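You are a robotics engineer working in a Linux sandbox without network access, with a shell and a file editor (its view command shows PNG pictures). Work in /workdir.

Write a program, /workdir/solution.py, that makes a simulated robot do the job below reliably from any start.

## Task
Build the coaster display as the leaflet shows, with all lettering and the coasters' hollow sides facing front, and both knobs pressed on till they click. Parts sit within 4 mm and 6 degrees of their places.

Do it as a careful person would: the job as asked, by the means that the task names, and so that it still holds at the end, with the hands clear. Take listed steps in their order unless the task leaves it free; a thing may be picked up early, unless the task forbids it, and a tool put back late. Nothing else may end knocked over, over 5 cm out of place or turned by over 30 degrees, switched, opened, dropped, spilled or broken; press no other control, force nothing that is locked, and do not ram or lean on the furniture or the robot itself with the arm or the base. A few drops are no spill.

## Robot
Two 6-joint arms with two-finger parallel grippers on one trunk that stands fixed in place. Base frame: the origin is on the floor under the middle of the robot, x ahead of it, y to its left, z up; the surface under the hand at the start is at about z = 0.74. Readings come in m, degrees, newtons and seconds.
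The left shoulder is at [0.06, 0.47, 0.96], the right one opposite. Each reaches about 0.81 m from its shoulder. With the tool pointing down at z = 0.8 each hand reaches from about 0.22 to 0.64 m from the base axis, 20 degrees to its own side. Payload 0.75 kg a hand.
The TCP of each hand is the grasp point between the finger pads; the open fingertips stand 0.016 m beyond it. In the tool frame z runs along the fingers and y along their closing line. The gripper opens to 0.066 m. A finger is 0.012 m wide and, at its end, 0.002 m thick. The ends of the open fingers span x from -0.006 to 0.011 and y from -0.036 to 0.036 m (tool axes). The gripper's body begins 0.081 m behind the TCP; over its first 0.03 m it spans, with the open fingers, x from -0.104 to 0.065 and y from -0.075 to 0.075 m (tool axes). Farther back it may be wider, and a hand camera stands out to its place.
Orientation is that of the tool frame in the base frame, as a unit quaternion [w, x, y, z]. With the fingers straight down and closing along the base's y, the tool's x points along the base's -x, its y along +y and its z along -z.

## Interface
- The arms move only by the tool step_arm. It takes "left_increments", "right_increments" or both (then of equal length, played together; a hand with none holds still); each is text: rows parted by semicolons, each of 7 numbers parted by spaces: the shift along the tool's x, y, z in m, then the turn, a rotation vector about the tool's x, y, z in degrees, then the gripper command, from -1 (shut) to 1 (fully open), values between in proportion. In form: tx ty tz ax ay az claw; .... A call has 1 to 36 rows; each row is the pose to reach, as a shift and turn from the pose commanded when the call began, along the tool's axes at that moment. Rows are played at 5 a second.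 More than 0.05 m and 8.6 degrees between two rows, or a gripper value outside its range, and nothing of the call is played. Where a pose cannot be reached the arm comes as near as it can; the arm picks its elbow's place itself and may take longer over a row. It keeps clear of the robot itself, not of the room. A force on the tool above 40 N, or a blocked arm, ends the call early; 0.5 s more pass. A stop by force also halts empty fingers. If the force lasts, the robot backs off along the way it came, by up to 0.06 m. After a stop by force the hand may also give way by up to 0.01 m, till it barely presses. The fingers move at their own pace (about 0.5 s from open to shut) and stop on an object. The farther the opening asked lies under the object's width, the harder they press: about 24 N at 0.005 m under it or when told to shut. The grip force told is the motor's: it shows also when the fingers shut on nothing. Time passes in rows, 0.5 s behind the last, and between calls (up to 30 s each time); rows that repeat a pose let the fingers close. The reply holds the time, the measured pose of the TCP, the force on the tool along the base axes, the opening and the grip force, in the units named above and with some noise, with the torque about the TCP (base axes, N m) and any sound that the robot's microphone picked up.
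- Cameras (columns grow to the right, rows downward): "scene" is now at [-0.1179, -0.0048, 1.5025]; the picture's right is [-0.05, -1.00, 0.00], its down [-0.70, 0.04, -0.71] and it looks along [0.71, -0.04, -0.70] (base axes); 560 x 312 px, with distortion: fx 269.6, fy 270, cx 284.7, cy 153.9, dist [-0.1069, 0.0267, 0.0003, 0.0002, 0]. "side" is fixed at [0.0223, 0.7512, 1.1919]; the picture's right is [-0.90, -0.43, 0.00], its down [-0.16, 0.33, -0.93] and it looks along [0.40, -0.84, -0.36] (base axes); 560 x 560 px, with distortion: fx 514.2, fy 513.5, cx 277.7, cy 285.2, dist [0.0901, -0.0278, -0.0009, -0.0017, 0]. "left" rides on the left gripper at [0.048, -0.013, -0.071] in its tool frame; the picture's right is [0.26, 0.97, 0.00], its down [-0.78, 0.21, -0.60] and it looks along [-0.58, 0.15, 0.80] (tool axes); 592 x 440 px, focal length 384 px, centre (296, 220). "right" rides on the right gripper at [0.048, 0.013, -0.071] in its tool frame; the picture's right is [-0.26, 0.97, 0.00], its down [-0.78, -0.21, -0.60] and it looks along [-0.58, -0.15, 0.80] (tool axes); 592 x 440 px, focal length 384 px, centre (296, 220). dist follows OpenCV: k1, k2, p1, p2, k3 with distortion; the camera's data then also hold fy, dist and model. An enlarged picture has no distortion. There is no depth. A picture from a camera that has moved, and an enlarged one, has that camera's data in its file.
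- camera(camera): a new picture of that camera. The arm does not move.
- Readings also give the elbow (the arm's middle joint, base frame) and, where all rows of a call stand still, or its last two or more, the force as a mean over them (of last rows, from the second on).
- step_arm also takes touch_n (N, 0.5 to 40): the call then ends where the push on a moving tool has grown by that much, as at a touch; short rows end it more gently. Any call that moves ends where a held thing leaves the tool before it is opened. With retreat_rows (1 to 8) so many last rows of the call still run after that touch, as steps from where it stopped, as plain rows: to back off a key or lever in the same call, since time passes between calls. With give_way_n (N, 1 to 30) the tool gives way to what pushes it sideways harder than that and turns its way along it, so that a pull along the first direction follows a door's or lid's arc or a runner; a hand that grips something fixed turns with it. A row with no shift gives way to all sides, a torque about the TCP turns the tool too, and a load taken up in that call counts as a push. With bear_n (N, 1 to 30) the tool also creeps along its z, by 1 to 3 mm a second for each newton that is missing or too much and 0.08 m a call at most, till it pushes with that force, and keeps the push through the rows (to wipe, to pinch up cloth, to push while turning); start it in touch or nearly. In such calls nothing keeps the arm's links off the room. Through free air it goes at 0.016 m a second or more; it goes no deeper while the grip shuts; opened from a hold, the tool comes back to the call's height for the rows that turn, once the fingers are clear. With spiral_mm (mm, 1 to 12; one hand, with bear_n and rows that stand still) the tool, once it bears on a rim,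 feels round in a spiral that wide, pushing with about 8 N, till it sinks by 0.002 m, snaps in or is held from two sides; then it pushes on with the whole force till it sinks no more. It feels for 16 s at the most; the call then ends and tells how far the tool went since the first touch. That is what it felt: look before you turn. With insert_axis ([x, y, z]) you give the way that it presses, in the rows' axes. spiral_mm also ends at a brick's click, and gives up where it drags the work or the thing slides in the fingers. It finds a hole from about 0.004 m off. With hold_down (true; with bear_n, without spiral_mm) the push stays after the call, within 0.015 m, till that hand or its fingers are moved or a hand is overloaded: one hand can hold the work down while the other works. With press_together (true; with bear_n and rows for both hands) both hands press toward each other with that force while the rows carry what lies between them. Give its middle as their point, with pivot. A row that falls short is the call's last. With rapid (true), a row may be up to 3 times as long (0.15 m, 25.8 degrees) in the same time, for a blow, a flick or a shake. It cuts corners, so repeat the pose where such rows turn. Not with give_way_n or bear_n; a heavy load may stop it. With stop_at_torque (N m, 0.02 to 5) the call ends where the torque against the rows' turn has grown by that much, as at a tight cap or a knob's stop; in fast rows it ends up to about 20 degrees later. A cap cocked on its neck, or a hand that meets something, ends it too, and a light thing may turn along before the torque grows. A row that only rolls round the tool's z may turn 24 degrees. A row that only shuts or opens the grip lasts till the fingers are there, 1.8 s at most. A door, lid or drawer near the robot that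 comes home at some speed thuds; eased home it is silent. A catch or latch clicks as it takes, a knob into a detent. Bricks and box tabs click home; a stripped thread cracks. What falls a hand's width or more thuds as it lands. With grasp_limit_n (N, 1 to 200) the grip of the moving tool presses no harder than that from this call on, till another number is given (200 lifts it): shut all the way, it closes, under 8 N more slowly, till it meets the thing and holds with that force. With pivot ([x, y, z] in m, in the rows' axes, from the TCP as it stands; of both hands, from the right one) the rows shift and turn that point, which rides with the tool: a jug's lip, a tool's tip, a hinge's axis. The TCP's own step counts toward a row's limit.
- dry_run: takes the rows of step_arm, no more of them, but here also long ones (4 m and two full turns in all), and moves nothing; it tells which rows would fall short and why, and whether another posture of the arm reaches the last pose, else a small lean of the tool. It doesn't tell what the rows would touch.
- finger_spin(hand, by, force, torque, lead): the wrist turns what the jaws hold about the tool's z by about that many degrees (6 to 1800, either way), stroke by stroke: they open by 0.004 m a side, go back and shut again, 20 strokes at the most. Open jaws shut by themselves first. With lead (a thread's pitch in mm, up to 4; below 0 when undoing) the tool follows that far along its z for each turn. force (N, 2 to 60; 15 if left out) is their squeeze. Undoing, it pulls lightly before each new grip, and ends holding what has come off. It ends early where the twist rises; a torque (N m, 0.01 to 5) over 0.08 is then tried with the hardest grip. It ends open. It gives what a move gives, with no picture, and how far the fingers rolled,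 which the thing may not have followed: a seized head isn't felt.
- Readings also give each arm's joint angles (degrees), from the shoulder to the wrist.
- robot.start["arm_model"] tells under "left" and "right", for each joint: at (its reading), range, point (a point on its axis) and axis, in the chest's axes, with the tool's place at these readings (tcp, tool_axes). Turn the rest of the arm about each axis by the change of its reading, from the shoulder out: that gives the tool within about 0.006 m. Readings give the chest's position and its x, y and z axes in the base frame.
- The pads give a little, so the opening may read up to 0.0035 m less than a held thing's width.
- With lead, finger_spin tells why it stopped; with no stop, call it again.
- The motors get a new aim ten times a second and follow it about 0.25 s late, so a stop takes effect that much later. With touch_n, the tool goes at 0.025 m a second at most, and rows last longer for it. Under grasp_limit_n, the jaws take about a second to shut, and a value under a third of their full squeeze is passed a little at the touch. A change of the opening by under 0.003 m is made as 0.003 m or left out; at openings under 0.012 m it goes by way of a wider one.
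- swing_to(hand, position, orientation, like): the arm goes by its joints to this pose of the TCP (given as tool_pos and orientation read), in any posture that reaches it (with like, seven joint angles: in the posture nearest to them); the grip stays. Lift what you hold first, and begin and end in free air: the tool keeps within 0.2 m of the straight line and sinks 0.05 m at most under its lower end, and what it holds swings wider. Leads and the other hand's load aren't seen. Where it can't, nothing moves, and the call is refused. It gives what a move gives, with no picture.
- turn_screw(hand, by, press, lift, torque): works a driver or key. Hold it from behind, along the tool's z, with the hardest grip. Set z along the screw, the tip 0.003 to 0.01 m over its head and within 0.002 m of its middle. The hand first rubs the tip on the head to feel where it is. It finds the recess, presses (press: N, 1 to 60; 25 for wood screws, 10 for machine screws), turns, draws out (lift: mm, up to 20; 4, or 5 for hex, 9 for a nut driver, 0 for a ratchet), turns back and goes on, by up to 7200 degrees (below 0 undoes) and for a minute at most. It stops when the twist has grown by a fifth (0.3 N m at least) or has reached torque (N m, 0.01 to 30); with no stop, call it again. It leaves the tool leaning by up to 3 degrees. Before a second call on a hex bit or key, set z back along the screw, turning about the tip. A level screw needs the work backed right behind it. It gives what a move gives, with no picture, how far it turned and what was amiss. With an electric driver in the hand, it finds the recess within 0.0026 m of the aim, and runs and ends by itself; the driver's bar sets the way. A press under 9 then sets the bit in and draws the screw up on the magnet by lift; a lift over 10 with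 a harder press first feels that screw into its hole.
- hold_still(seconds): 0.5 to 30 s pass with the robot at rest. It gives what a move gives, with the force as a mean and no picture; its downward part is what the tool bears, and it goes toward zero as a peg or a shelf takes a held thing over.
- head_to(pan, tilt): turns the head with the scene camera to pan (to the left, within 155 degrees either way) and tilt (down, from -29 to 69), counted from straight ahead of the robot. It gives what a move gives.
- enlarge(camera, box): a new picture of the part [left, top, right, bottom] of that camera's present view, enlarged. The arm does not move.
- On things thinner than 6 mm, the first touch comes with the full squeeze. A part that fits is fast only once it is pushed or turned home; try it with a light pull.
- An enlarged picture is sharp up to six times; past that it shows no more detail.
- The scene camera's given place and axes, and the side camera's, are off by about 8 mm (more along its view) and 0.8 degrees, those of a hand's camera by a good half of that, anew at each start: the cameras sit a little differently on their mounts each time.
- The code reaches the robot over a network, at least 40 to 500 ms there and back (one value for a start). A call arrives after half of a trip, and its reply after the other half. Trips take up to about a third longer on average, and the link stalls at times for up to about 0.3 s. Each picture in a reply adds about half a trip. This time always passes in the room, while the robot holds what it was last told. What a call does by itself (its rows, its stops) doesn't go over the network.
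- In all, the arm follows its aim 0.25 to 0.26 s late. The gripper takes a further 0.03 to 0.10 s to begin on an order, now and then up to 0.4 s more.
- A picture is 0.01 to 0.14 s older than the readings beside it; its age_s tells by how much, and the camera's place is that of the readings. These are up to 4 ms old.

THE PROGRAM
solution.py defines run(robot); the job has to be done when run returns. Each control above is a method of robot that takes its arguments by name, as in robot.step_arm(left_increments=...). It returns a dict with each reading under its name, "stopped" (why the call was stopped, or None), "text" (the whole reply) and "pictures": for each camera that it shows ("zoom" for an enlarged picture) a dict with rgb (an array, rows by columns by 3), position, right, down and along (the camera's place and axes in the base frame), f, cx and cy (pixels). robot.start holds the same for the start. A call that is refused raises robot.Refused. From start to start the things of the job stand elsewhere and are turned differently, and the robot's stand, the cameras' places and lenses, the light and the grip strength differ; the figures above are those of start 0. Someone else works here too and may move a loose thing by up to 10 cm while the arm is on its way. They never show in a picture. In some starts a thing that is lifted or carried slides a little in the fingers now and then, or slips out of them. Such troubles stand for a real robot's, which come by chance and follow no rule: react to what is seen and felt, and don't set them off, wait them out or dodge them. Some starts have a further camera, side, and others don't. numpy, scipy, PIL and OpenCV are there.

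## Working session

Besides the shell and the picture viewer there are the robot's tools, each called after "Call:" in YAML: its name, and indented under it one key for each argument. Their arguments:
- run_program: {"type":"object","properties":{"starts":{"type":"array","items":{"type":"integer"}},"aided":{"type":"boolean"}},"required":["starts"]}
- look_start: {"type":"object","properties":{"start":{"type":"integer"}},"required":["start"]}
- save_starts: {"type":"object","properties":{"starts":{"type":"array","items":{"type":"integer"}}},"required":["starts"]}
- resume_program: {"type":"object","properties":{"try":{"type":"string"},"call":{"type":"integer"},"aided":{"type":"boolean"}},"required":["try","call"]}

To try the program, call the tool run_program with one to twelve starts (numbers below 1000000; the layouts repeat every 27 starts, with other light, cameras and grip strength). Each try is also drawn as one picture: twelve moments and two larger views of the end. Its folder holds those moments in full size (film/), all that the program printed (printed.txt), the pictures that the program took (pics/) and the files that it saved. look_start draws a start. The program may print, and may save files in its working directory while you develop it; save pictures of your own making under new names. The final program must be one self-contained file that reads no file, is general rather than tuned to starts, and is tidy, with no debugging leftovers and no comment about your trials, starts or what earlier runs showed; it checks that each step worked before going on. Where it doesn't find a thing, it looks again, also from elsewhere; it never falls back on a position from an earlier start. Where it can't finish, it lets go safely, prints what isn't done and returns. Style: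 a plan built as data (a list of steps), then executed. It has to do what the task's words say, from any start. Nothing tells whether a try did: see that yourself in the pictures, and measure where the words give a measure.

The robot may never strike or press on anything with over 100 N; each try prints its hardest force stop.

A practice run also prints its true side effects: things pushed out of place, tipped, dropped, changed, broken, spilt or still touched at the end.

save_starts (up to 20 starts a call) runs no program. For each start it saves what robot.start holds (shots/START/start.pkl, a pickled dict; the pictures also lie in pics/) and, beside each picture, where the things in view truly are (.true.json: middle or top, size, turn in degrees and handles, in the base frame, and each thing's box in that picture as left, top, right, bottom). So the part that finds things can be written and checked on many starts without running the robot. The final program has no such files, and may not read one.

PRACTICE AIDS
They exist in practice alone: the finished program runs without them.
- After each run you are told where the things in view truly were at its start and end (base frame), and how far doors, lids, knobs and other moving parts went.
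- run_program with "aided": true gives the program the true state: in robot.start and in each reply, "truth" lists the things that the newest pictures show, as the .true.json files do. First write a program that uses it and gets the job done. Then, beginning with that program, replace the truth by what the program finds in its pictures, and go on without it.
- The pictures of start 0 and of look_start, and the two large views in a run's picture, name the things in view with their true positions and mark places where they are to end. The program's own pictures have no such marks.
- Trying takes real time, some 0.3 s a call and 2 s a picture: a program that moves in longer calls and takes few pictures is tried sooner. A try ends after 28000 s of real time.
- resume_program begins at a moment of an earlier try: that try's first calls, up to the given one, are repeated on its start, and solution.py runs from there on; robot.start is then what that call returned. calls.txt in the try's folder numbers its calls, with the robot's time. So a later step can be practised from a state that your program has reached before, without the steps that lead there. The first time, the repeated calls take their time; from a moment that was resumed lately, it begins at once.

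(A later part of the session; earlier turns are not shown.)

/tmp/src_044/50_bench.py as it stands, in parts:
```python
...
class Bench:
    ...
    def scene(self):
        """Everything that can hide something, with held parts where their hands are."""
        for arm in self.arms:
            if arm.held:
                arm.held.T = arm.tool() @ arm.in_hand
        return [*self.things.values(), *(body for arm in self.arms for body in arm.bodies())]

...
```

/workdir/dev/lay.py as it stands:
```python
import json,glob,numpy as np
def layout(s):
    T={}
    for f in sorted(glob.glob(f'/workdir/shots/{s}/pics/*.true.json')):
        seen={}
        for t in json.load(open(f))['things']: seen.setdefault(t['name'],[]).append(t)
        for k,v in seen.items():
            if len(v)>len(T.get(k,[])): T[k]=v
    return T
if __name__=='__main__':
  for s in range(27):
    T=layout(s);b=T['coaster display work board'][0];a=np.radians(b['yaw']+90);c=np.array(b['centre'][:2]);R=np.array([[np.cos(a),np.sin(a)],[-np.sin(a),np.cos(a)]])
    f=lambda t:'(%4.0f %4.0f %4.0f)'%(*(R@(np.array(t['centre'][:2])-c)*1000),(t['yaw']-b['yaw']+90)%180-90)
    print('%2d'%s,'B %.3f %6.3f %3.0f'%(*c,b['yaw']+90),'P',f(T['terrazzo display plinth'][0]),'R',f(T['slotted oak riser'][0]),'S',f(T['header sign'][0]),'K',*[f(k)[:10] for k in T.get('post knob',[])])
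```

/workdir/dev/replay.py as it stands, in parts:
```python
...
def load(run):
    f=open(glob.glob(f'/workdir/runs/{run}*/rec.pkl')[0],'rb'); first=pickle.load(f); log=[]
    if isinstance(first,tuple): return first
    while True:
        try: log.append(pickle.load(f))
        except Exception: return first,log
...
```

```bash
cd /workdir; sed -n '120,210p' runs/045_start2042/calls.txt | awk '{printf "%s:%s:%s ", $1,$2,$4} END {print ""}'; for n in 176 199 222; do python3 -c "
import json;d=json.load(open('runs/045_start2042/pics/${n}_right.json'));print({k:v for k,v in d.items() if k in ('position','along','right')})"; done; cat dev/build.sh; cat dev/t3.py; sed -n 1,80p dev/debug.py
```

```text
120:224.1:step_arm 121:225.6:step_arm 122:227.0:step_arm 123:228.4:step_arm 124:229.8:step_arm 125:231.3:step_arm 126:232.8:step_arm 127:234.2:step_arm 128:234.3:enlarge 129:236.7:step_arm 130:240.1:step_arm 131:241.3:step_arm 132:243.0:step_arm 133:245.0:step_arm 134:245.8:swing_to 135:250.9:step_arm 136:251.9:step_arm 137:252.0:enlarge 138:254.1:enlarge 139:254.6:enlarge 140:256.5:enlarge 141:256.7:enlarge 142:256.9:enlarge 143:257.1:enlarge 144:257.3:enlarge 145:257.5:enlarge 146:257.7:enlarge 147:257.9:enlarge 148:260.1:step_arm 149:262.8:step_arm 150:262.9:camera 151:269.7:step_arm 152:271.0:step_arm 153:272.4:step_arm 154:274.0:step_arm 155:274.8:swing_to 156:275.9:step_arm 157:281.5:step_arm 158:281.6:enlarge 159:283.7:enlarge 160:284.2:enlarge 161:286.1:enlarge 162:286.3:enlarge 163:286.5:enlarge 164:286.7:enlarge 165:286.9:enlarge 166:287.1:enlarge 167:287.3:enlarge 168:287.5:enlarge 169:289.4:step_arm 170:292.1:step_arm 171:292.2:camera 172:299.1:step_arm 173:300.3:step_arm 174:301.7:step_arm 175:303.3:step_arm 176:304.2:swing_to 177:305.2:step_arm 178:310.8:step_arm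 179:310.9:enlarge 180:313.0:enlarge 181:313.5:enlarge 182:315.5:enlarge 183:315.7:enlarge 184:315.9:enlarge 185:316.1:enlarge 186:316.3:enlarge 187:316.5:enlarge 188:316.7:enlarge 189:316.9:enlarge 190:318.9:step_arm 191:321.6:step_arm 192:321.7:camera 193:328.5:step_arm 194:329.7:step_arm 195:331.1:step_arm 196:333.1:step_arm 197:333.9:swing_to 198:335.0:step_arm 199:340.6:step_arm 200:340.7:enlarge 201:342.6:enlarge 202:343.2:enlarge 203:345.2:enlarge 204:345.4:enlarge 205:345.6:enlarge 206:345.8:enlarge 207:346.0:enlarge 208:346.2:enlarge 209:346.4:enlarge 210:346.6:enlarge 
{'position': [0.2698, -0.2919, 1.0637], 'right': [0.4071, 0.7163, 0.5668], 'along': [0.3516, 0.4498, -0.8209]}
{'position': [0.2726, -0.292, 1.0657], 'right': [0.4069, 0.7135, 0.5704], 'along': [0.3539, 0.4525, -0.8185]}
{'position': [0.2698, -0.2927, 1.0672], 'right': [0.4061, 0.7154, 0.5686], 'along': [0.3564, 0.4489, -0.8194]}
#!/bin/bash
cd /workdir
cat src/*.py > solution.py
for f in "$@"; do cat dev/$f.py >> solution.py; done
python -m py_compile solution.py && wc -l solution.py; rm -rf __pycache__
def run(robot):
    import traceback
    R = Recorder(robot); trace(); hooks(R); b = Bench(Machine(R))
    out = open('log.txt', 'w'); real = print
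    def log(*a):
        if str(a[0]).startswith('Trouble'): a = (*a, len(R.log))
        real(*a, file=out); out.flush()
        if not str(a[0]).startswith(' '): LINES.append(' '.join(map(str, a)))
    globals()['print'] = log; LINES = []; t0 = time.process_time()
    try: u = execute(b); print('UNDONE %s %s' % (u[0][0].__name__, u[0][1:]) if u else 'BUILT')
    except Exception as e: print(' ', traceback.format_exc()); print('CRASH', repr(e))
    print(' cpu', time.process_time() - t0)
    R.save(); real(*[l[:90] for l in LINES[:-1][:400] if l.startswith(('Trouble', 'back'))], LINES[-1], sep=' | '); dump(b)


# ======================= development hooks =======================
import pickle, time, os
np.set_printoptions(precision=2, suppress=True, linewidth=170)
def overlay(view, bodies, scene, sc=2):
    im = (np.clip((view.rgb / view.white)[..., ::-1], 0, 1.25) * 204).astype('u1')
    im = cv2.resize(im, None, fx=sc, fy=sc, interpolation=cv2.INTER_CUBIC)
    for line in outlines([view], bodies, scene, 4):
        off, w = line.edges(3)
        for u, o, k in zip(line.pixels(line.body.T), off, w):
            col = (255, 255, 0) if k > .2 and abs(o) < 1.3 else (255, 0, 255)
            cv2.circle(im, tuple(np.round(((u + .5) * sc - .5) * 8).astype(int)), 6, col, -1, cv2.LINE_AA, 3)
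    return im
def sheet(name, ims, cols=3):
    H = max(i.shape[0] for i in ims); W = max(i.shape[1] for i in ims)
    ims = [cv2.copyMakeBorder(i, 0, H - i.shape[0], 0, W - i.shape[1], 0) for i in ims]
    ims += [ims[0] * 0] * (-len(ims) % cols)
    cv2.imwrite(name, np.vstack([np.hstack(ims[i:i + cols]) for i in range(0, len(ims), cols)]), [cv2.IMWRITE_JPEG_QUALITY, 88] if name.endswith('jpg') else [])
def mmdeg(T): return twist(T) / np.repeat([MM, DEG], 3)
KEYS = {'tile': 'price tile', 'coaster': 'display coaster', 'plinth': 'plinth', 'riser': 'riser', 'sign': 'header', 'board': 'board', 'post': 'sign post', 'knob': 'knob'}
def truth_error(bench, truth, names=None):
    tb = [t for t in truth if 'board' in t['name']]
    if not tb: return 'no board'
    tb = tb[0]; B = pose([*tb['centre'][:2], .749], Z * np.radians(tb['yaw'] + 90)); out = []
    for n, b in bench.things.items():
        if names and n not in names: continue
        key = key_of(b)
        mine = carry(inv(bench['board'].T), b.middle[None])[0]
        c = [carry(inv(B), np.array([t['centre']]))[0] for t in truth if key in t['name']]
        if c and n != 'board':
            e = min((mine - x for x in c), key=norm) / MM
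            out.append('%s(%.0f %.0f %.0f)' % (n.replace(' ', '')[:6], *e))
    return ' '.join(out)
class Recorder:
    def __init__(s, robot): s.r = robot; s.start = robot.start; s.Refused = robot.Refused; s.log = []; s.truth = robot.start.get('truth'); s.t = 0; s.file = open('rec.pkl', 'wb'); pickle.dump(robot.start, s.file)
    def __getattr__(s, name):
        def f(**k):
            r = getattr(s.r, name)(**k); s.log.append(name); pickle.dump((name, k, r), s.file)
            s.t = r.get('t', s.t)
            if r.get('truth'): s.truth = r['truth']
            return r
        return f
    def save(s): s.file.close()
LOOKS = []; STATES = []
def trace():
    old_fit, old_look = fit, Bench.look
    last = {}
    def f(views, *a, **k):
        last['v'] = views; return old_fit(views, *a, **k)
    globals()['fit'] = f
    def look(self, arm, part, *a, **k):
        self.scene(); before = part.T.copy(); A = arm.T.copy(); tool = arm.tool()
        R = self.machine.robot
        STATES.append((pickle.dumps(state_of(self)), R.i if hasattr(type(R), 'is_replay') else len(R.log), arm.side, part.name, a, k))
        r = old_look(self, arm, part, *a, **k)
        n = len(LOOKS)
        print('   look', n, part.name, '%.2f' % r, 'part', mmdeg(inv(before) @ part.T), 'arm', (arm.tool() - tool)[:3, 3] / MM)
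        ims = [overlay(v, self.things.values(), self.scene(), 1) for v in last['v']]
        ims = [cv2.resize(i, None, fx=330 / i.shape[0], fy=330 / i.shape[0], interpolation=cv2.INTER_AREA) for i in ims]
        im = np.hstack(ims); cv2.putText(im, '%d %s %.2f' % (n, part.name, r), (4, 16), 0, .55, (0, 255, 0), 2)
        LOOKS.append(cv2.imencode('.jpg', im, [cv2.IMWRITE_JPEG_QUALITY, 92])[1])
        return r
    Bench.look = look
def dump(b):
    pickle.dump(LOOKS, open('looks.pkl', 'wb')); pickle.dump(STATES, open('states.pkl', 'wb'))
    pickle.dump(state_of(b), open('state.pkl', 'wb'))
def state_of(b):
    return dict(table=b.table.T if b.table else np.eye(4), head=b.head, white=b.white, things=[(x.name, x.kind, x.T, x.base and x.base.name) for x in b.things.values()],
                arms=[{**{k: v for k, v in vars(a).items() if k != 'kind'}, 'held': a.held and a.held.name} for a in b.arms])
def restore(b, st):
    b.head, b.white, b.table = st['head'], st['white'], Body(SURROUNDINGS, st['table'])
    for n, k, T, base in st['things']:
        b.add(n, k, coaster_shape(n.split()[0]) if k == 'coaster' else tile_shape(n.split()[0]) if k == 'tile' else globals()[k.upper()], T)
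    for n, k, T, base in st['things']: b[n].base = b.things.get(base)
    for a, d in zip(b.arms, st['arms']): vars(a).update(d); a.held = a.held and b[a.held]; a.kind = a.held and KINDS[a.held.kind]
def key_of(b): return (b.name.split()[0] + ' ' if b.kind in ('tile', 'coaster') else '') + KEYS[b.kind]
def hooks(R):
    G = globals()
    def wrap(name, text):
```

```bash
cd /workdir; cat src/50_bench.py
```

```text
# ---------------------------------------------------------------------------
# The model of the bench, and how it is kept up to date
# ---------------------------------------------------------------------------

SEEN = 0.4
TABLE_SPACE = np.array([[-0.2, -0.66, -0.03], [0.36, 0.66, 0.19]])      # from the board's middle


def rests_in(part, place):
    """Whether the model has a part in a place, the right way round."""
    off = abs(twist(inv(place.T @ KINDS[part.kind].turns) @ part.T))
    return part.base is place.base and (off < np.repeat([7 * MM, 15 * DEG], 3)).all(1).any()


class Bench:
    """All things on the table, and the cameras that watch them."""

    def __init__(self, machine):
        self.machine, self.arms = machine, machine.arms
        self.things = {}
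        self.lens = self.head = self.white = self.table = self.last_views = None

    def __getitem__(self, name):
        return self.things[name]

    def add(self, name, kind, shape, T):
        self.things[name] = Body(shape, T, name, kind, self.things.get("board"))
        return self.things[name]

    def other(self, arm):
        return self.arms[arm is self.arms[0]]

    def scene(self):
        """Everything that can hide something, with held parts where their hands are."""
        for arm in self.arms:
            if arm.held:
                arm.held.T = arm.tool() @ arm.in_hand
        return [*self.things.values(), *(body for arm in self.arms for body in arm.bodies())]

    # Pictures

    def turn_head(self, pan, tilt):
        self.machine.call("head_to", pan=pan, tilt=tilt)
        self.lens = self.machine.call("camera", camera="scene")["pictures"]["scene"]
        self.head = stated_pose(self.lens)

    def zoom(self, points, margin=0.025):
        """An enlarged picture of the head camera that takes in these points."""
        lens = self.lens
        local = carry(inv(self.head), points)
        rays = local[:, :2] / local[:, 2:]
        squared = np.minimum((rays * rays).sum(1, keepdims=True), 1.5)
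        k1, k2 = lens.get("dist", (0, 0))[:2]
        distortion = 1 + k1 * squared + k2 * squared ** 2
        pixels = lens["f"] * rays * distortion + [lens["cx"], lens["cy"]]
        size = np.array(lens["rgb"].shape[1::-1])
        extent = np.ptp(pixels, axis=0) + 2 * margin * lens["f"] / local[:, 2].mean()
        half = size * np.clip((extent / size).max(), 1 / 6, 1) / 2
        middle = np.clip((pixels.min(0) + pixels.max(0)) / 2, half, size - half)
        box = [int(round(value)) for value in (*(middle - half), *(middle + half))]
        picture = self.machine.call("enlarge", camera="scene", box=box)["pictures"]["zoom"]
        if self.white is None:
            self.white = white_of(picture["rgb"])
        return View(picture, self.head, self.white)

    def hand_view(self, arm, **options):
        picture = self.machine.call("camera", camera=arm.side)["pictures"][arm.side]
        arm.read_picture(picture)
        if arm.white is None:
            arm.white = white_of(picture["rgb"])
        return View(picture, arm.tool() @ arm.mount, arm.white, **options)

    def overview(self):
        """Enlarged pictures that cover the board and the table beside it."""
        board = self["board"].T
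        return [self.zoom(carry(board, block((x - 90, x + 90), (y - 160, y + 160), (0, 50)) * MM))
                for x in (-90, 100) for y in (-300, 0, 300)]

    # Finding things

    def search(self, views, body, centres, reach, turn):
        """Finds a body within reach (mm) and turn (degrees) of some places; gives its score."""
        hands = [other for other in self.scene() if not other.kind]
        if body.upright:
            body.T = pose(body.T[:3, 3], Z * heading(body.T))
        start, results = shifted(body.T, -body.middle * [1, 1, 0]), []
        for centre, yaw in itertools.product(centres, span(turn, 10)):
            body.T = pose(centre * [1, 1, 0], Z * yaw * DEG) @ start
            for steps in ((reach, 5, min(turn, 4), 2), ((8, 8), 1.5, min(turn, 3), 0.5)):
                motion, score = sweep(views, [body], hands, flat_motions(body.middle, *steps))
                body.T = motion @ body.T
            results.append((score, body.T))
        score, body.T = best_of(results)
        return score

    def stand(self, body, view):
        """Sets a body on what is under it, and keeps it on a view's line of sight."""
        board, ray = self["board"], body.middle - view.T[:3, 3]
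        levels = [(board, board.T[2, 3] + FOOT_HEIGHT * MM * (body.kind == "plinth"))]
        if body.base not in (board, self.table):
            levels.insert(0, (body.base, body.points[:, 2].min()))
        if body.kind != "plinth":
            levels.append((self.table, board.T[2, 3] - BOARD_THICKNESS * MM))
        for body.base, level in levels:
            body.T = shifted(body.T, ray * (level - body.points[:, 2].min()) / ray[2])
            if gap_between(np.array([[*body.middle[:2], level - 3 * MM]]), [body.base]) < 0:
                return

    def on_board(self, xs, ys):
        return carry(self["board"].T, grid(xs, ys, [0]) * MM)

    def survey(self):
        """Finds the board and all parts, and calibrates the head camera on them."""
        top = TABLE_TOP / MM + BOARD_THICKNESS
        self.things = {}
        board = self.add("board", "board", BOARD, at(450, 0, top))
        if not self.find_board([self.zoom(block((200, 720), (-560, 560), (top, top + 60)) * MM)]):
            return False
        self.table, views = Body(SURROUNDINGS, board.T), self.overview()
        self.name_racked_parts(views)
        wide = [self.zoom(board.points, 0.05)]
        for name, shape in (("riser", RISER), ("sign", SIGN)):
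            self.search(wide, self.add(name, name, shape, board.T), [board.middle], (200, 130), 24)
        self.find_plinth(wide)
        self.find_knobs(wide)
        for reach in (10, 5):
            for name in ("riser", "sign", "knob 1", "knob 2"):
                self.stand(self[name], wide[0])
            self.adjust(views, [Free(views, self.head, 8, 0.8)], reach)
            self.head, self.table.T = views[0].T, board.T
        lettering = self.marks_seen(self["sign"], views)
        if lettering < 0:
            self["sign"].T = self["sign"].T @ at(yaw=180)
        return abs(lettering) > 0.07 and all(
            agreement(views, body, self.scene()) > SEEN
            for body in self.things.values() if body.kind != "knob")

    def is_loose(self, body):
        """Whether a thing merely stands on something, where anyone may move it."""
        if body.kind == "knob":
            return body.base is not None and body.base.kind != "post"
        return body.base in (self["board"], self.table) and (
            body.kind in ("plinth", *BARS) or not body.upright)

    def blot_alike(self, body, views):
        """Keeps other things of the same paint from being taken for a body."""
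        paint = body.shape.paints[0]
        solids = [carry(other.T, solid) for other in self.things.values() if other is not body
                  for its, solid in zip(other.shape.paints, other.shape.solids)
                  if its and its == paint]
        for view, points in itertools.product(views, solids):
            view.blot(paint, points)

    def follow(self, body, views=None):
        """Looks for a loose thing around its place in the model; tells whether it has moved."""
        before, base, riders = body.T, body.base, self.pile(body)[1:]
        views = views or [self.zoom(body.points, 0.12)]
        scene = self.scene()
        self.blot_alike(body, views)
        staying = sweep(views, [body], scene, flat_motions(body.middle, (4, 4), 1))[1]
        stayed = matches(views, body, scene)[0]
        turn = 0 if body.kind == "knob" and body.upright else 34
        moved = self.search(views, body, [body.middle], (115, 115), turn)
        shift = norm(body.points - carry(before, body.shape.points)).max()
        if moved > max(0.3, staying) and shift > 7 * MM:
            if body.kind != "board":
                self.stand(body, views[0])
            fit(views, [body], scene, [self.play_of(body)])
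            for rider in riders:
                rider.T = body.T @ inv(before) @ rider.T
            good, count = matches(views, body, scene)
            if good > max(12, SEEN * count, stayed):
                return True
            for rider in riders:
                rider.T = before @ inv(body.T) @ rider.T
        body.T, body.base = before, base
        return False

    def bring_out_tiles(self, views):
        """Keeps table, plinth, board and shadows from being taken for a white or a black tile."""
        self.blot_dark(views, [])
        spots = self.on_board(span(170, 10), span(400, 10))
        for view in views:
            on_board = spots[view.sees(spots, None, self.things.values())]
            if len(on_board):
                value = cv2.GaussianBlur(view.rgb / view.white, (0, 0), 0.8).mean(-1)
                value /= np.percentile(view.colours(view.project(on_board)[0][None]).mean(-1), 65)
                for paint, limits in (("white", (1.17, 9)), ("black", (0, 0.58))):
                    like = view.maps[paint] * within(value, *limits, 0.1)
                    view.maps[paint][:] = cv2.morphologyEx(like, cv2.MORPH_CLOSE, np.ones((7, 7)))
                view.blot("white", on_board, outside=True)
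            view.blot("white", self["plinth"].points)

    def find(self, part, views, point):
        """Seeks a lost part near a point, however it lies; returns how much of it the views show.

        Where the views leave it open, the part is taken to have turned as little as may be.
        """
        back, side, _ = part.T[:3, :3].T
        scene, middle = list(self.things.values()), pose(part.shape.middle)
        self.blot_alike(part, views)
        if part.kind == "tile":
            self.bring_out_tiles(views)
        limits = self["board"].T[:3, 3] + TABLE_SPACE
        box = np.clip(np.clip(point, *limits) + [[-0.22], [0.22]], *limits)

        def tried(T, base=self.table, turn=None, favour=1.0):
            part.T, part.base = T, base
            for pixels in (14, 6):
                free = Free([part], pose(part.middle), 15, turn) if turn else self.play_of(part)
                fit(views, [part], scene, [free], pixels)
            good, count = matches(views, part, scene)
            favour += np.clip(self.marks_seen(part, views), -0.25, 0.25)
            return (favour + 0.04 * part.T[:3, 0] @ back) * (good - 0.3 * count), part.T, base

        T = best_of(tried(T, turn=15) for T in likely_poses(views, part, scene, box))[1] @ middle
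        T = T @ at(yaw=180 * (T[:3, 1] @ side < 0))
        rolls = spins(Y, 90)
        if part.kind == "tile":
            rolls = np.vstack([spins(X, 90), at(yaw=180) @ spins(X, 90)])
        standing = pose(T[:3, 3], Z * np.arctan2(-T[0, 1], T[1, 1]))
        _, T, part.base = best_of([
            *(tried(T @ roll @ inv(middle), turn=6) for roll in rolls),
            tried(standing @ inv(middle), turn=0.3, favour=1.15),
            *(tried(old.T, old.base, favour=1.1) for old in (part.origin, part.target) if old)])
        part.T = max(T @ KINDS[part.kind].turns, key=lambda T: T[2, 2] + 0.01 * T[:3, 0] @ back)
        good, count = matches(views, part, scene)
        self.keep_above_ground(part)
        return good / max(count, 60, 1.5 * part.shape.radius / MM)

    def keep_above_ground(self, part):
        local = carry(inv(self["board"].T), part.points) / MM
        ground = np.where((abs(local[:, :2]) < BOARD_REACH).all(1), 0, -BOARD_THICKNESS)
        part.T = shifted(part.T, Z * MM * max(0, *(ground - local[:, 2])))

    def review(self):
        """Brings the whole model up to date, with the hands out of the way."""
        for body in self.things.values():
            if body.kind == "board" or self.is_loose(body):
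                self.follow(body)
        self.adjust(self.overview(), [], 8)

    def adjust(self, views, frees, reach):
        """Fits all resting things, and the given frees, to the views."""
        board, *parts = self.things.values()
        for part in parts:
            if part.target and part.target.sink and rests_in(part, part.target):
                part.T = part.target.T
        together = Free([board, *parts], board.T, (10, 10, 0), (0, 0, 1))
        frees = [*frees, together, *map(self.play_of, parts)]
        fit(views, self.things.values(), self.scene(), frees, reach)

    def look(self, arm, part, goal=None, reach=8):
        """Corrects the arm, the part that it handles and the bench, from two fresh pictures.

        Returns how well the part's outline then agrees with them.
        """
        view = self.hand_view(arm)
        if arm.held:
            arm.square_held()
        scene = self.scene()
        poses = np.array([part.T, part.T if goal is None else goal])
        views = self.last_views = [view, self.zoom(np.vstack(carry(poses, part.shape.points)))]
        self.blot_dark(views, self.arms)
        frees = [Free([arm, view] + [arm.held] * bool(arm.held), arm.tool(), 1, 0.2),
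                 Free(self.pile(self["board"]), self["board"].T, (1.5, 1.5, 0), (0, 0, 0.2)),
                 Free(self.pile(self["plinth"]), self["plinth"].T, (1, 1, 0.1), (0.02, 0.02, 0.2)),
                 self.play_in_hand(arm) if part is arm.held else self.play_of(part)]
        if part.kind in ("sign", "knob"):
            frees += [self.play_of(self[name]) for name in POSTS]
        fit(views, self.things.values(), scene, frees, reach)
        if part is arm.held:
            self.find_in_hand(arm, views, scene)
        return agreement(views, part, scene)

    def blot_dark(self, views, arms):
        """Keeps the plinth's slots and the hands from being taken for the black tile."""
        dark = [carry(self["plinth"].T, mark) for mark in PLINTH.marks]
        dark += [carry(body.T, solid) for arm in arms for body in arm.bodies()[:3]
                 for solid in body.shape.solids]
        for view, points in itertools.product(views, dark):
            view.blot("black", points)

    def find_in_hand(self, arm, views, scene):
        """Tries whether the held part has slid or turned between the pads."""
        part, tool = arm.held, arm.tool()
        good, count = matches(views, part, scene)
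        options = [(good + max(0.08 * count, 12), part.T)]
        if good < 0.88 * count:
            turns = span(24, 3) * DEG * (part.kind not in ("coaster", "knob"))
            slides = untwist(grid(span(18, 3) * MM, [0], span(18, 3) * MM, [0], set(turns), [0]))
            swept = sweep(views, [part], scene, tool @ slides @ inv(tool), 3)[0]
            for part.T in np.array([swept, at(z=-14), at(z=-7), at(z=7)]) @ part.T:
                fit(views, [part], scene, [self.play_in_hand(arm)], 10)
                found, among = matches(views, part, scene)
                options.append((found * min(1, count / among), part.T))
        part.T = best_of(options)[1]
        arm.in_hand = inv(tool) @ part.T

    def play_in_hand(self, arm):
        """How far a held part may be from where the model has it: most of all along the pads."""
        part, tool = arm.held, arm.tool()
        frame = shifted(part.T, tool[:3, 3] - part.T[:3, 3])
        closing = abs(tool[:3, 1] @ frame[:3, :3])
        turn = np.interp(closing, (0, 1), arm.kind.wobble) * (1 - arm.kind.axis)
        return Free([part], frame, 2 - 1.6 * closing, turn)

    def is_gone(self, part, views):
        """Whether views that ought to show a part show too little of it."""
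        good, count = matches(views, part, self.scene())
        return count > 40 and good < SEEN * count

    def pile(self, body):
        """A body and all that rests on it."""
        return [body] + [upper for other in self.things.values() if other.base is body
                         for upper in self.pile(other)]

    def overhang(self):
        """By how much the plinth's farther feet stand beyond the edge of the board."""
        return (inv(self["board"].T) @ self["plinth"].T)[0, 3] + (FEET - BOARD_REACH[0]) * MM

    def play_of(self, body):
        """How far a resting body may be from where the model has it."""
        if not body.upright or body.base is None:
            return Free([body], pose(body.middle), (5, 5, 2), 2)
        if body.kind == "plinth":
            nearer_feet = body.T @ at(-FEET * np.sign(body.T[0, 0]), 0, -PLINTH_HEIGHT)
            tilt = 4 if self.overhang() > -12 * MM else 0.02
            return Free([body], nearer_feet, (5, 5, 0.2), (0.02, tilt, 2))
        shift, turn = {
            "coaster": ((1, 2, 0.3), (0, 1, 0.5)), "tile": ((1, 1, 0.3), (0.2, 2, 1)),
            "post": ((0.7, 0.7, 0.3), (1, 1, 0)), "knob": ((5, 5, 0), 0),
        }.get(body.kind, ((5, 5, 0), (0, 0, 2)))
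        return Free([body], body.T, shift, turn)

    def name_racked_parts(self, views):
        """Tells by their paint which part stands in which slot; returns the parts."""
        board = self["board"].T
        for kind, shape_of, paints, slots in (("coaster", coaster_shape, COLOURS, COASTER_RACK),
                                              ("tile", tile_shape, ("black", "white"), TILE_RACK)):
            parts = [self.add(f"{paint} {kind}", kind, shape_of(paint), board @ slot)
                     for paint, slot in zip(paints, slots)]
            scores = np.zeros((len(slots), len(slots)))
            for place, stand_in in enumerate(parts):
                for line in outlines(views, [stand_in], self.scene()):
                    pixels = (line.pixels(stand_in.T) - 6 * line.normals)[None]
                    for row, paint in enumerate(paints):
                        scores[row, place] += line.view.likeness(paint, pixels).sum()
            order = max(itertools.permutations(range(len(slots))),
                        key=lambda order: scores[range(len(slots)), order].sum())
            for part, place in zip(parts, order):
                part.T = board @ slots[place]
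        for number, slot in enumerate(POST_STAND, 1):
            self.add(f"post {number}", "post", POST, board @ slot)
        return self.pile(self["board"])[1:]

    def marks_seen(self, part, views):
        """Above zero if a part's lettering or holes show where the model has them, else below."""
        marks = MARKED_FACES.get(part.name) or MARKED_FACES.get(part.kind)
        if not marks:
            return 0.0
        normal, *faces, ratio = marks
        faces, paint, vote = [carry(part.T, face * MM) for face in faces], part.shape.paints[0], 0.0
        for view in views:
            facing = part.T[:3, :3] @ normal @ unit(view.T[:3, 3] - part.middle)
            seen = [face[view.sees(face, paint, self.things.values())] for face in faces]
            share = min(len(some) / len(face) for some, face in zip(seen, faces))
            if share > 0.15 and facing > 0.2:
                light, dark = (view.colours(view.project(some)[0][None]).mean() for some in seen)
                vote += np.sign(light - ratio * dark) * facing * share
        return vote

    def find_board(self, views):
        """Seeks the board by its edges, then by the parts in its racks, which stand out better."""
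        board, results = self["board"], []
        self.search(views, board, [board.middle], (140, 160), 14)
        for board.T in board.T @ pose(np.outer(span(120, 20), X * MM)):
            racked = self.name_racked_parts(views)
            motions = flat_motions(board.middle, (10, 30), 2.5, 4, 0.5)
            motion, score = sweep(views, racked, [board, *racked], motions)
            results.append((score, motion @ board.T))
        score, board.T = best_of(results)
        group = [board, *self.name_racked_parts(views)]
        fit(views, group, group, [Free(group, board.T, (20, 20, 0), (0, 0, 2)),
                                  Free(views, self.head, 8, 0.8)], 6)
        self.head = views[0].T
        return score > 0.2

    def find_plinth(self, views):
        board, results = self["board"], []
        plinth = self.add("plinth", "plinth", PLINTH, board.T)
        for yaw in (0, 180):
            plinth.T = board.T @ at(z=PLINTH_HEIGHT, yaw=yaw)
            score = self.search(views, plinth, self.on_board([60], [0]), (160, 110), 24)
            results.append((score, plinth.T))
        plinth.T = best_of(results)[1]

    def find_knobs(self, views):
        board = self["board"]
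        for number in (1, 2):
            knob = self.add(f"knob {number}", "knob", KNOB, board.T)
            self.search(views, knob, self.on_board([0], [330]), (150, 200), 0)
            for view in views:
                view.blot("pink", knob.points)
        first, second = self["knob 1"], self["knob 2"]
        first.T, second.T = sorted((first.T, second.T), key=lambda T: T[1, 3])
```

```bash
cd /workdir; cat src/80_skills.py
```

```text
# ---------------------------------------------------------------------------
# Skills
# ---------------------------------------------------------------------------

def make_room(bench, arm):
    if not bench.other(arm).at_home:
        travel(bench, bench.other(arm), HOME)


def withdraw(bench):
    for arm in bench.arms:
        travel(bench, arm, HOME)


def reach_for(bench, arm, part, kind, hold):
    """Brings the open fingers to either side of a part."""
    machine = bench.machine
    machine.grip([arm], kind.gap)
    travel(bench, arm, arm.solve(part.T @ hold @ BACK_OFF))
    if bench.is_loose(part) and bench.follow(part) or bench.look(arm, part, reach=12) < SEEN:
        raise Failed(f"the {part.name} is not where it was")
    machine.glide(arm, part.T @ hold @ at(z=-28), 0.004)
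    leeway = 8 if part.kind in BARS else 5
    for short in (23, 18, 13, 8, 4, 1, 0):
        goal = part.T @ hold @ at(z=-short)
        machine.creep(arm, goal, 0.3)
        if norm((goal - arm.tool())[:3, 3]) > (leeway + short / 2) * MM:
            raise Failed(f"the {arm.side} hand does not get to the {part.name}")
    if bench.is_loose(part) and bench.follow(part):
        raise Failed(f"the {part.name} has been moved")


def check_grip(arm, part, kind):
    if abs(arm.opening / MM - kind.width + 1.5) > 4.5:
        raise Failed(f"the {arm.side} hand did not close on the {part.name}")


def take(bench, part, way):
    """Grips a part and lifts it clear."""
    machine, arm, kind = bench.machine, way.arm, way.kind
    if not np.isfinite(way.cost):
        raise Failed(f"no hand can move the {part.name}")
    make_room(bench, arm)
    reach_for(bench, arm, part, kind, way.hold)
    machine.grip([arm], 0)
    machine.clicked = False
    part.leave(0 if bench.is_loose(part) else kind.sink * MM)
    check_grip(arm, part, kind)
    arm.clasp(part, kind, way.hold)
    machine.lift(arm, kind.sink * MM + HOVER)
    bench.look(arm, part)
    check_hold(arm)


def tool_for(arm, goal):
    """The tool's pose that puts the held part at a goal."""
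    return goal @ inv(arm.in_hand)


class Lowering:
    """Brings a held part down into a place, by sight and by touch."""

    def __init__(self, bench, arm, place, aside):
        self.bench, self.machine, self.arm, self.part = bench, bench.machine, arm, arm.held
        self.aside = aside * [1, 1, 0]
        tools = tool_for(arm, place.T @ arm.kind.turns)
        cost = visit_costs(bench, arm, arm.kind, tools, [self.part])
        if not np.isfinite(cost).any():
            raise Failed(f"the {arm.side} hand cannot bring the {self.part.name} to its place")
        self.place = Place(place.base, place.seat @ arm.kind.turns[cost.argmin()], place.sink)

    def above(self, height):
        return shifted(tool_for(self.arm, self.place.T), self.aside + Z * height)

    def offset(self):
        return (self.arm.tool() @ self.arm.in_hand - self.place.T)[:3, 3]

    def astray(self):
        return norm(self.offset()[:2]) > 7 * MM or self.offset()[2] < -5 * MM

    def watch(self):
        self.bench.look(self.arm, self.part, self.place.T)
        check_hold(self.arm)

    def approach(self):
        """Comes to just above the place, and returns the height last aimed at."""
        arm, sink = self.arm, self.place.sink
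        travel(self.bench, arm, arm.solve(self.above(sink + HOVER + 12 * MM)))
        plinth = self.bench["plinth"]
        if self.place.base in self.bench.pile(plinth) and self.bench.follow(plinth):
            travel(self.bench, arm, arm.solve(self.above(sink + HOVER + 12 * MM)))
        self.watch()
        self.machine.glide(arm, self.above(sink + HOVER), 0.003)
        level, watched = sink + HOVER, False
        while self.offset()[2] > sink + 4 * MM and level > sink - 10 * MM:
            level -= 3 * MM
            self.machine.creep(arm, self.above(level))
            if not watched and self.offset()[2] < sink + 11 * MM:
                watched = True
                self.watch()
        return level

    def sink(self, level, enough):
        """Goes down till the part rests no higher than enough; wiggles it where it catches."""
        arm, wiggles, stalls = self.arm, 0, 0
        while wiggles < 5 and level > -25 * MM:
            before = self.offset()[2]
            level -= 7 * MM if 6 * MM < before < self.place.sink - 8 * MM else 3 * MM
            self.machine.creep(arm, self.above(level), 0)
            stalls = stalls + 1 if self.offset()[2] > before - 1.2 * MM else 0
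            while (stalls > 2 or stalls and arm.force[2] > 5) and wiggles < 5:
                before = self.offset()[2]
                if before < min(enough, (2.5 + 1.5 * wiggles) * MM):
                    return
                wiggles += 1
                toward = np.clip(-1000 * self.offset(), -2, 2) * [1, 1, 0]
                circle = ring(1.5 + 0.6 * wiggles, -wiggles / 2, sides=8) + toward
                self.machine.push(arm, self.above(level), [*circle, 0 * Z])
                if self.astray():
                    return
                stalls *= self.offset()[2] > before - 1.5 * MM

    def press(self):
        """Pushes down ever harder till a click is heard."""
        for force in (5, 10, 15, 20, 25, 30):
            self.machine.push(self.arm, self.above(0), [-Z * force] * 2)
            if self.machine.clicked:
                return True
        return False


class Threading(Lowering):
    """Brings the sign down over both posts, which may lean a little in their holes."""

    def astray(self):
        now, due = carry(np.array([self.arm.tool() @ self.arm.in_hand, self.place.T]), SIGN_HOLES)
        return super().astray() or norm((now - due)[:, :2]).max() > 8 * MM

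    def watch(self):
        super().watch()
        posts = sorted((self.bench[name] for name in POSTS), key=lambda post: post.T[1, 3])
        for post in posts:
            if self.bench.is_gone(post, self.bench.last_views):
                post.leave(KINDS["post"].sink * MM)
                raise Failed(f"the {post.name} has left its hole")
        if self.offset()[2] > self.place.sink:
            holes = carry(self.place.T, SIGN_HOLES)
            tips = np.vstack([carry(post.T, POST_TIP) for post in posts])
            onto = level_motion(holes[holes[:, 1].argsort()], tips)
            self.place.seat = inv(self.place.base.T) @ onto @ self.place.T

    def sink(self, level, enough):
        """Goes on only if both tips have entered; a sign with one end caught tilts and jams."""
        while -10 * MM < level - self.offset()[2] and self.offset()[2] > self.place.sink - 6 * MM:
            level -= 3 * MM
            self.machine.creep(self.arm, self.above(level), 0)
        self.watch()
        if abs(self.part.T[2, 1]) < 1.5 * DEG and not self.astray():
            super().sink(level, enough)


def has_lost(arm):
    return arm.opening < (arm.kind.width - 5) * MM


def check_hold(arm):
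    if has_lost(arm):
        raise Failed(f"the {arm.held.name} slipped out of the fingers")


def let_go(bench, arm, place):
    """Opens the fingers, draws them back and checks that the part has stayed in its place."""
    machine, part = bench.machine, arm.held
    machine.relax([arm])
    machine.grip([arm], arm.kind.gap)
    arm.held, part.base, part.T = None, place.base, place.T
    machine.glide(arm, arm.tool() @ BACK_OFF, 0.008)
    if bench.look(arm, part) < SEEN:
        part.base = None
    if part.base is None or place.base.kind != "post" and not rests_in(part, place):
        raise Failed(f"the {part.name} did not stay in its place")


def put(bench, arm, place):
    """Sets the held part into a place; a knob on a post is pressed till it clicks."""
    arm.held.target, snaps = place, place.base.kind == "post"
    enough = 7 * MM if snaps else np.clip(0.4 * place.sink, 4 * MM, 6 * MM)
    drift, threads = np.zeros(3), arm.held.kind == "sign" and place.sink > 0
    for probe in np.array([0 * X, 0 * X, -X, X, Y, -Y]) * 2.5:
        aside = place.T[:3, :3] @ (probe - arm.kind.ahead * X) * MM - drift
        lowering = (Threading if threads else Lowering)(bench, arm, place, aside)
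        bench.machine.clicked = False
        lowering.sink(lowering.approach(), enough)
        lowering.watch()
        home = lowering.offset()[2] < enough + 1 * MM and not lowering.astray()
        if snaps:
            home = bench.machine.clicked or home and lowering.press()
        if home:
            return let_go(bench, arm, lowering.place)
        drift = np.clip(lowering.offset() - lowering.aside, -2 * MM, 2 * MM)
        bench.machine.relax([arm])
        bench.machine.lift(arm, place.sink + HOVER - lowering.offset()[2])
    raise Failed(f"the {arm.held.name} does not go in")


def move(bench, part, way):
    take(bench, part, way)
    put(bench, way.arm, way.place)


def hand_over(bench, giver, offer, way):
    """Passes the held part to the other hand, at the joint angles of the offer."""
    machine, part = bench.machine, giver.held
    taker, kind, hold = way.arm, way.kind, way.hold
    travel(bench, giver, offer)
    bench.look(giver, part)
    check_hold(giver)
    giver.held = None
    try:
        reach_for(bench, taker, part, kind, hold)
        machine.grip([taker], 0)
        check_grip(taker, part, kind)
    except Failed:
        giver.held = part
        free_hand(bench, taker)
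        raise
    taker.clasp(part, kind, hold)
    machine.grip([giver], giver.kind.gap + 6 * MM)
    machine.glide(giver, giver.tool() @ BACK_OFF, 0.008)
    make_room(bench, taker)
    bench.look(taker, part)
    check_hold(taker)


def set_down(bench, arm):
    """Puts a held part back where it came from, or else on whatever is right below it."""
    machine = bench.machine
    machine.relax([arm])
    if arm.held.kind == "knob" and machine.clicked:
        return let_go(bench, arm, arm.held.target)
    try:
        machine.lift(arm, arm.kind.sink * MM + HOVER)
        machine.swing(arm, arm.q - sag(arm.q))
        put(bench, arm, arm.held.origin)
    except Failed:
        if arm.held:
            machine.touch_down(arm)


def free_hand(bench, arm):
    """Sets down what a hand holds, and draws it back from whatever it is at."""
    machine = bench.machine
    if arm.held and not has_lost(arm):
        set_down(bench, arm)
    if arm.held:
        lost, arm.held = arm.held, None
        lost.T = arm.tool() @ arm.in_hand
        lost.T = shifted(lost.T, Z * (TABLE_TOP - lost.points[:, 2].min()))
    if not arm.at_home:
        machine.relax([arm])
        machine.grip([arm], min(FULL_OPENING, max(arm.gap, arm.opening + 14 * MM)))
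        with suppress(Failed):
            machine.glide(arm, arm.tool() @ BACK_OFF, 0.008)
        machine.swing(arm, arm.q - sag(arm.q))


def tilt_of(plinth):
    """The angle by which the plinth's far side hangs lower than its near side."""
    return np.arcsin(plinth.T[0, 2])


def levelled(plinth):
    """The plinth's pose once its far side is raised, about its nearer feet."""
    feet = at(-FEET * np.sign(plinth.T[0, 0]), 0, -PLINTH_HEIGHT)
    return pose((plinth.T @ feet)[:3, 3], Z * heading(plinth.T)) @ inv(feet)


def haul(bench, holds, T, forces):
    """Aims both hands at their holds on the plinth at pose T, and adds a force for each."""
    aims = {arm: arm.solve(T @ holds[arm]) - sag(arm.q) + arm.yielding(force)
            for arm, force in zip(holds, forces)}
    bench.machine.play({arm: [np.clip(aim, arm.q - MOST_LEAD, arm.q + MOST_LEAD)]
                        for arm, aim in aims.items()}, 0.006)


def raise_far_side(bench, holds):
    """Pulls up ever harder till the plinth's far feet clear the board; returns the force."""
    plinth = bench["plinth"]
    level = levelled(plinth)
    for force in range(6, 31, 2):
        haul(bench, holds, level, [Z * force] * 2)
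        fit([bench.zoom(plinth.points)], [plinth], bench.scene(), [bench.play_of(plinth)])
        if tilt_of(plinth) < -0.7 * DEG:
            plinth.T = level
            return force
    raise Failed("the plinth's far side does not rise")


def slide_plinth(bench, goal, lifted=False):
    """Slides the plinth to a goal with both hands, which take part of its weight."""
    machine, plinth = bench.machine, bench["plinth"]
    choice = [HANDLES[int(plinth.T[0, 0] < 0)]] if lifted else HANDLES
    handles = {arm: best_handle(bench, arm, goal, choice) for arm in bench.arms}
    make_room(bench, bench.arms[0])
    for arm, (handle, hold) in handles.items():
        reach_for(bench, arm, plinth, handle, hold)
    machine.grip(bench.arms, 0)
    for arm, (handle, _) in handles.items():
        check_grip(arm, plinth, handle)
    holds = {arm: inv(plinth.T) @ arm.tool() for arm in bench.arms}
    upward = Z * (raise_far_side(bench, holds) if lifted else 5)
    start, pulls = plinth.T, np.zeros((2, 3))
    spots = np.array([hold[:3, 3] for hold in holds.values()])
    for stride in np.r_[5, 10, np.full(40, 15)] * MM:
        left = norm((goal - plinth.T)[:2, 3])
        if left < 10 * MM:
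            break
        target = between(plinth.T, goal, min(1, stride / left))
        haul(bench, holds, target, upward + pulls)
        for arm, (handle, _) in handles.items():
            check_grip(arm, plinth, handle)
        hands = np.array([arm.tool()[:3, 3] for arm in holds])
        pulls = 0.9 * pulls + 200 * (carry(target, spots) - hands) * [1, 1, 0]
        pulls *= min(1, 22 / norm(pulls).max())
        plinth.T = level_motion(carry(start, spots), hands) @ start
    haul(bench, holds, plinth.T, 0 * pulls)
    machine.relax(bench.arms)
    for arm, (handle, _) in handles.items():
        machine.grip([arm], handle.gap)
        machine.glide(arm, arm.tool() @ BACK_OFF, 0.008)
    withdraw(bench)
    bench.review()
    if norm((goal - plinth.T)[:2, 3]) > 25 * MM or lifted and tilt_of(plinth) > 2 * DEG:
        raise Failed("the plinth did not follow the hands")
```

```bash
cd /workdir; dev/build.sh debug t3; cat dev/replay.py | head -60; cat dev/fake.py | head -50; cat shots/308/*.true.json 2>/dev/null | head -c 300; ls shots/308 shots/308/pics
```

```text
2467 solution.py
import pickle,sys,glob
exec(''.join(open(f).read() for f in sorted(glob.glob('/workdir/src/*.py')))+open('/workdir/dev/debug.py').read())
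def load(run):
    f=open(glob.glob(f'/workdir/runs/{run}*/rec.pkl')[0],'rb'); first=pickle.load(f); log=[]
    if isinstance(first,tuple): return first
    while True:
        try: log.append(pickle.load(f))
        except Exception: return first,log
class Replay:
    class Refused(Exception): pass
    is_replay=True
    def __init__(s,run): s.start,s.log=load(run); s.i=0
    def __getattr__(s,name):
        def f(**k):
            n,kk,r=s.log[s.i]; s.i+=1
            assert n==name,(n,name,s.i)
            return r
        return f
def joint_history(run):
    """yields (side, aims of the call, q read after)"""
    start,log=load(run); arms={s:Arm(s,start) for s in SIDES}
    for n,k,r in log:
        if 'left_tool_pos' in r:
            for a in arms.values(): a.read(r)
        if n=='swing_to':
            a=arms[k['hand']]; a.aim=np.delete(k['like'],2)*DEG*a.signs
        if n=='step_arm':
            for s,a in arms.items():
                if s+'_increments' in k:
                    rows=np.array([[float(v) for v in x.split()] for x in k[s+'_increments'].split(';')])
                    aims=inverse(forward(a.aim)@untwist(rows[:,:6]*np.repeat([1,DEG],3))); old=a.aim; a.aim=aims[-1]
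                    yield s,old,aims,a.q.copy(),r
def bench_of(run):
    R=Replay(run);b=Bench(Machine(R));restore(b,pickle.load(open(glob.glob(f'/workdir/runs/{run}*/state.pkl')[0],'rb')));return b

_cache={}
def at_look(run,n):
    """bench just before look n, and a function that redoes the look"""
    if run not in _cache: _cache[run]=(Replay(run),pickle.load(open(glob.glob(f'/workdir/runs/{run}*/states.pkl')[0],'rb')))
    R,S=_cache[run]; st,i,side,name,a,k=S[n]
    R.i=i; b=Bench(Machine(R)); restore(b,pickle.loads(st))
    b.lens=[r for nm,kk,r in R.log[:i] if nm=='camera' and kk['camera']=='scene'][-1]['pictures']['scene']
    arm=[x for x in b.arms if x.side==side][0]
    return b,arm,b[name],a,k
exec(open('/workdir/dev/replay.py').read())
sys.path.insert(0,'/workdir/dev')
from lay import layout
def fake(s):
    class R: start=pickle.load(open(f'/workdir/shots/{s}/start.pkl','rb'))
    m=Machine(R);b=Bench(m);T=layout(s)
    for a in m.arms: a.q=HOME.copy()
    def P(t,z,flip=0): return pose([*t['centre'][:2],z],Z*np.radians((t['yaw']+180)%180-90+180*flip))
    B=b.add('board','board',BOARD,P(T['coaster display work board'][0],.749)).T
    b.add('plinth','plinth',PLINTH,P(T['terrazzo display plinth'][0],.791,s%27 in(14,26)))
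    b.add('riser','riser',RISER,P(T['slotted oak riser'][0],.749))
    b.add('sign','sign',SIGN,P(T['header sign'][0],.749,s%27 in(5,6,19,20,23,24)))
    for c,sl in zip(('green','orange','purple','yellow','red','blue'),COASTER_RACK): b.add(c+' coaster','coaster',coaster_shape(c),B@sl)
    for c,sl in zip(('black','white'),TILE_RACK): b.add(c+' tile','tile',tile_shape(c),B@sl)
    for i,sl in enumerate(POST_STAND): b.add(f'post {i+1}','post',POST,B@sl)
    for i,t in enumerate(sorted(T['post knob'],key=lambda t:t['centre'][1])): b.add(f'knob {i+1}','knob',KNOB,P(t,.749 if (inv(B)@P(t,0))[1,3]<.4 else .74))
    b.table=Body(SURROUNDINGS,B)
    return b
shots/308:
pics
start.pkl

shots/308/pics:
000_left.json
000_left.png
000_left.true.json
000_right.json
000_right.png
000_right.true.json
000_scene.json
000_scene.png
000_scene.true.json
000_side.json
000_side.png
000_side.true.json
```

Call:
run_program:
  starts: [2042]
  aided: true

```text
start 2042: the program ran to its end; ended at 1373 s after 912 calls; force stops 0; side effects: none; picture: runs/046_start2042/film.png
truly, at the start (base frame, m): terrazzo display plinth middle [0.544, -0.055, 0.777], turned -89.0 degrees; slotted oak riser middle [0.419, -0.057, 0.771], turned -89.0 degrees; purple display coaster middle [0.437, -0.377, 0.8], turned -89.0 degrees; blue display coaster middle [0.598, -0.358, 0.8], turned -89.0 degrees; green display coaster middle [0.329, -0.378, 0.8], turned -89.0 degrees; yellow display coaster middle [0.49, -0.36, 0.8], turned -89.0 degrees; orange display coaster middle [0.382, -0.361, 0.8], turned -89.0 degrees; red display coaster middle [0.545, -0.375, 0.8], turned -89.0 degrees; sign post middle [0.569, 0.286, 0.852], turned -89.0 degrees; sign post middle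 [0.57, 0.216, 0.852], turned -89.0 degrees; header sign middle [0.339, -0.058, 0.769], turned -89.0 degrees; black price tile middle [0.389, 0.248, 0.774], turned -89.0 degrees; white price tile middle [0.329, 0.247, 0.774], turned -89.0 degrees; post knob middle [0.478, 0.263, 0.762], turned -138.0 degrees; post knob middle [0.48, 0.214, 0.762], turned -89.0 degrees; coaster display work board middle [0.459, -0.056, 0.753], turned -89.0 degrees
truly, at the end (base frame, m): terrazzo display plinth middle [0.363, -0.026, 0.777], turned -87.0 degrees; slotted oak riser middle [0.4, -0.024, 0.813], turned -88.0 degrees; purple display coaster middle [0.396, 0.085, 0.868], turned -88.0 degrees; blue display coaster middle [0.401, -0.027, 0.868], turned -87.0 degrees; green display coaster middle [0.405, -0.129, 0.868], turned -88.0 degrees; yellow display coaster middle [0.347, 0.082, 0.823], turned -88.0 degrees; orange display coaster middle [0.351, -0.025, 0.823], turned -88.0 degrees; red display coaster middle [0.356, -0.135, 0.823], turned -87.0 degrees; sign post middle [0.392, 0.156, 0.871], turned -167.0 degrees; sign post middle [0.408, -0.204, 0.871], turned -146.0 degrees; header sign middle [0.4, -0.025, 0.943], turned -87.0 degrees; black price tile middle [0.313, 0.024, 0.8], turned -87.0 degrees; white price tile middle [0.318, -0.082, 0.8], turned -88.0 degrees; post knob middle [0.392, 0.155, 0.977], turned 113.0 degrees; post knob middle [0.408, -0.204, 0.977], turned 107.0 degrees
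BUILT
```

```bash
cd /workdir; cat > solution.py <<'EOF'
def run(robot):
    s = robot.start
    print({k: v for k, v in s.items() if k.startswith('right') or k == 'stopped'})
    robot.head_to(pan=-80, tilt=45)
    robot.camera(camera='scene')
    robot.head_to(pan=-50, tilt=35)
    robot.camera(camera='scene')
EOF
```

```text
(no output)
```

Call:
resume_program:
  try: "045_start2042"
  call: 151
  aided: true

```text
start 2042: the program ran to its end; ended at 274 s after 4 calls; force stops 0; side effects: none; picture: runs/047_start2042/film.png
truly, at the start (base frame, m): terrazzo display plinth middle [0.544, -0.055, 0.777], turned -89.0 degrees; slotted oak riser middle [0.419, -0.057, 0.771], turned -89.0 degrees; purple display coaster middle [0.437, -0.377, 0.8], turned -89.0 degrees; blue display coaster middle [0.598, -0.358, 0.8], turned -89.0 degrees; green display coaster middle [0.329, -0.378, 0.8], turned -89.0 degrees; yellow display coaster middle [0.49, -0.36, 0.8], turned -89.0 degrees; orange display coaster middle [0.382, -0.361, 0.8], turned -89.0 degrees; red display coaster middle [0.545, -0.375, 0.8], turned -89.0 degrees; sign post middle [0.569, 0.286, 0.852], turned -89.0 degrees; sign post middle [0.57, 0.216, 0.852], turned -89.0 degrees; header sign middle [0.339, -0.058, 0.769], turned -89.0 degrees; black price tile middle [0.389, 0.248, 0.774], turned -89.0 degrees; white price tile middle [0.329, 0.247, 0.774], turned -89.0 degrees; post knob middle [0.478, 0.263, 0.762], turned -138.0 degrees; post knob middle [0.48, 0.214, 0.762], turned -89.0 degrees; coaster display work board middle [0.459, -0.056, 0.753], turned -89.0 degrees
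truly, at the end (base frame, m): terrazzo display plinth middle [0.544, -0.055, 0.777], turned -89.0 degrees; slotted oak riser middle [0.474, -0.502, 0.763], turned 1.0 degrees; purple display coaster middle [0.437, -0.377, 0.8], turned -89.0 degrees; blue display coaster middle [0.598, -0.358, 0.8], turned -89.0 degrees; green display coaster middle [0.329, -0.378, 0.8], turned -89.0 degrees; yellow display coaster middle [0.49, -0.36, 0.8], turned -89.0 degrees; orange display coaster middle [0.382, -0.361, 0.8], turned -89.0 degrees; red display coaster middle [0.545, -0.375, 0.8], turned -89.0 degrees; sign post middle [0.569, 0.286, 0.852], turned -89.0 degrees; sign post middle [0.57, 0.216, 0.852], turned -89.0 degrees; header sign middle [0.335, -0.055, 0.769], turned -89.0 degrees; black price tile middle [0.389, 0.248, 0.774], turned -89.0 degrees; white price tile middle [0.329, 0.247, 0.774], turned -89.0 degrees; post knob middle [0.478, 0.263, 0.762], turned -138.0 degrees; post knob middle [0.48, 0.214, 0.762], turned -89.0 degrees; coaster display work board middle [0.459, -0.056, 0.753], turned -89.0 degrees
{'stopped': 'stopped in row 31 (right hand): the arm was blocked (upper arm on something outside); the commanded pose is now the measured one', 'right_tool_pos': [0.2581, -0.2647, 0.9903], 'right_orientation': [-0.183, 0.897, -0.095, 0.39], 'right_wrist_force': [0.6, -1.3, -2.5], 'right_moment': [0.0, -0.02, 0.08], 'right_opening': 0.0657, 'right_grasp_force': 0.1, 'right_joint angles': [71.7, -31.8, 0.0, 147.6, -59.7, 45.7, -59.3], 'right_elbow': [0.0262, -0.5719, 1.2461], "right joints allow a turn about the tool's z of": [230.0, -110.0]}
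```

```bash
cd /workdir; ls runs/047_start2042/pics | tail; python3 - <<'EOF'
import cv2,glob,numpy as np
f=sorted(glob.glob('/workdir/runs/047_start2042/pics/*scene.png'))[-2:]
print(f)
cv2.imwrite('/tmp/w.png',np.vstack([cv2.resize(cv2.imread(x),None,fx=1.8,fy=1.8) for x in f]))
EOF
```

```text
182_scene.json
182_scene.png
184_scene.json
184_scene.png
['/workdir/runs/047_start2042/pics/182_scene.png', '/workdir/runs/047_start2042/pics/184_scene.png']
```

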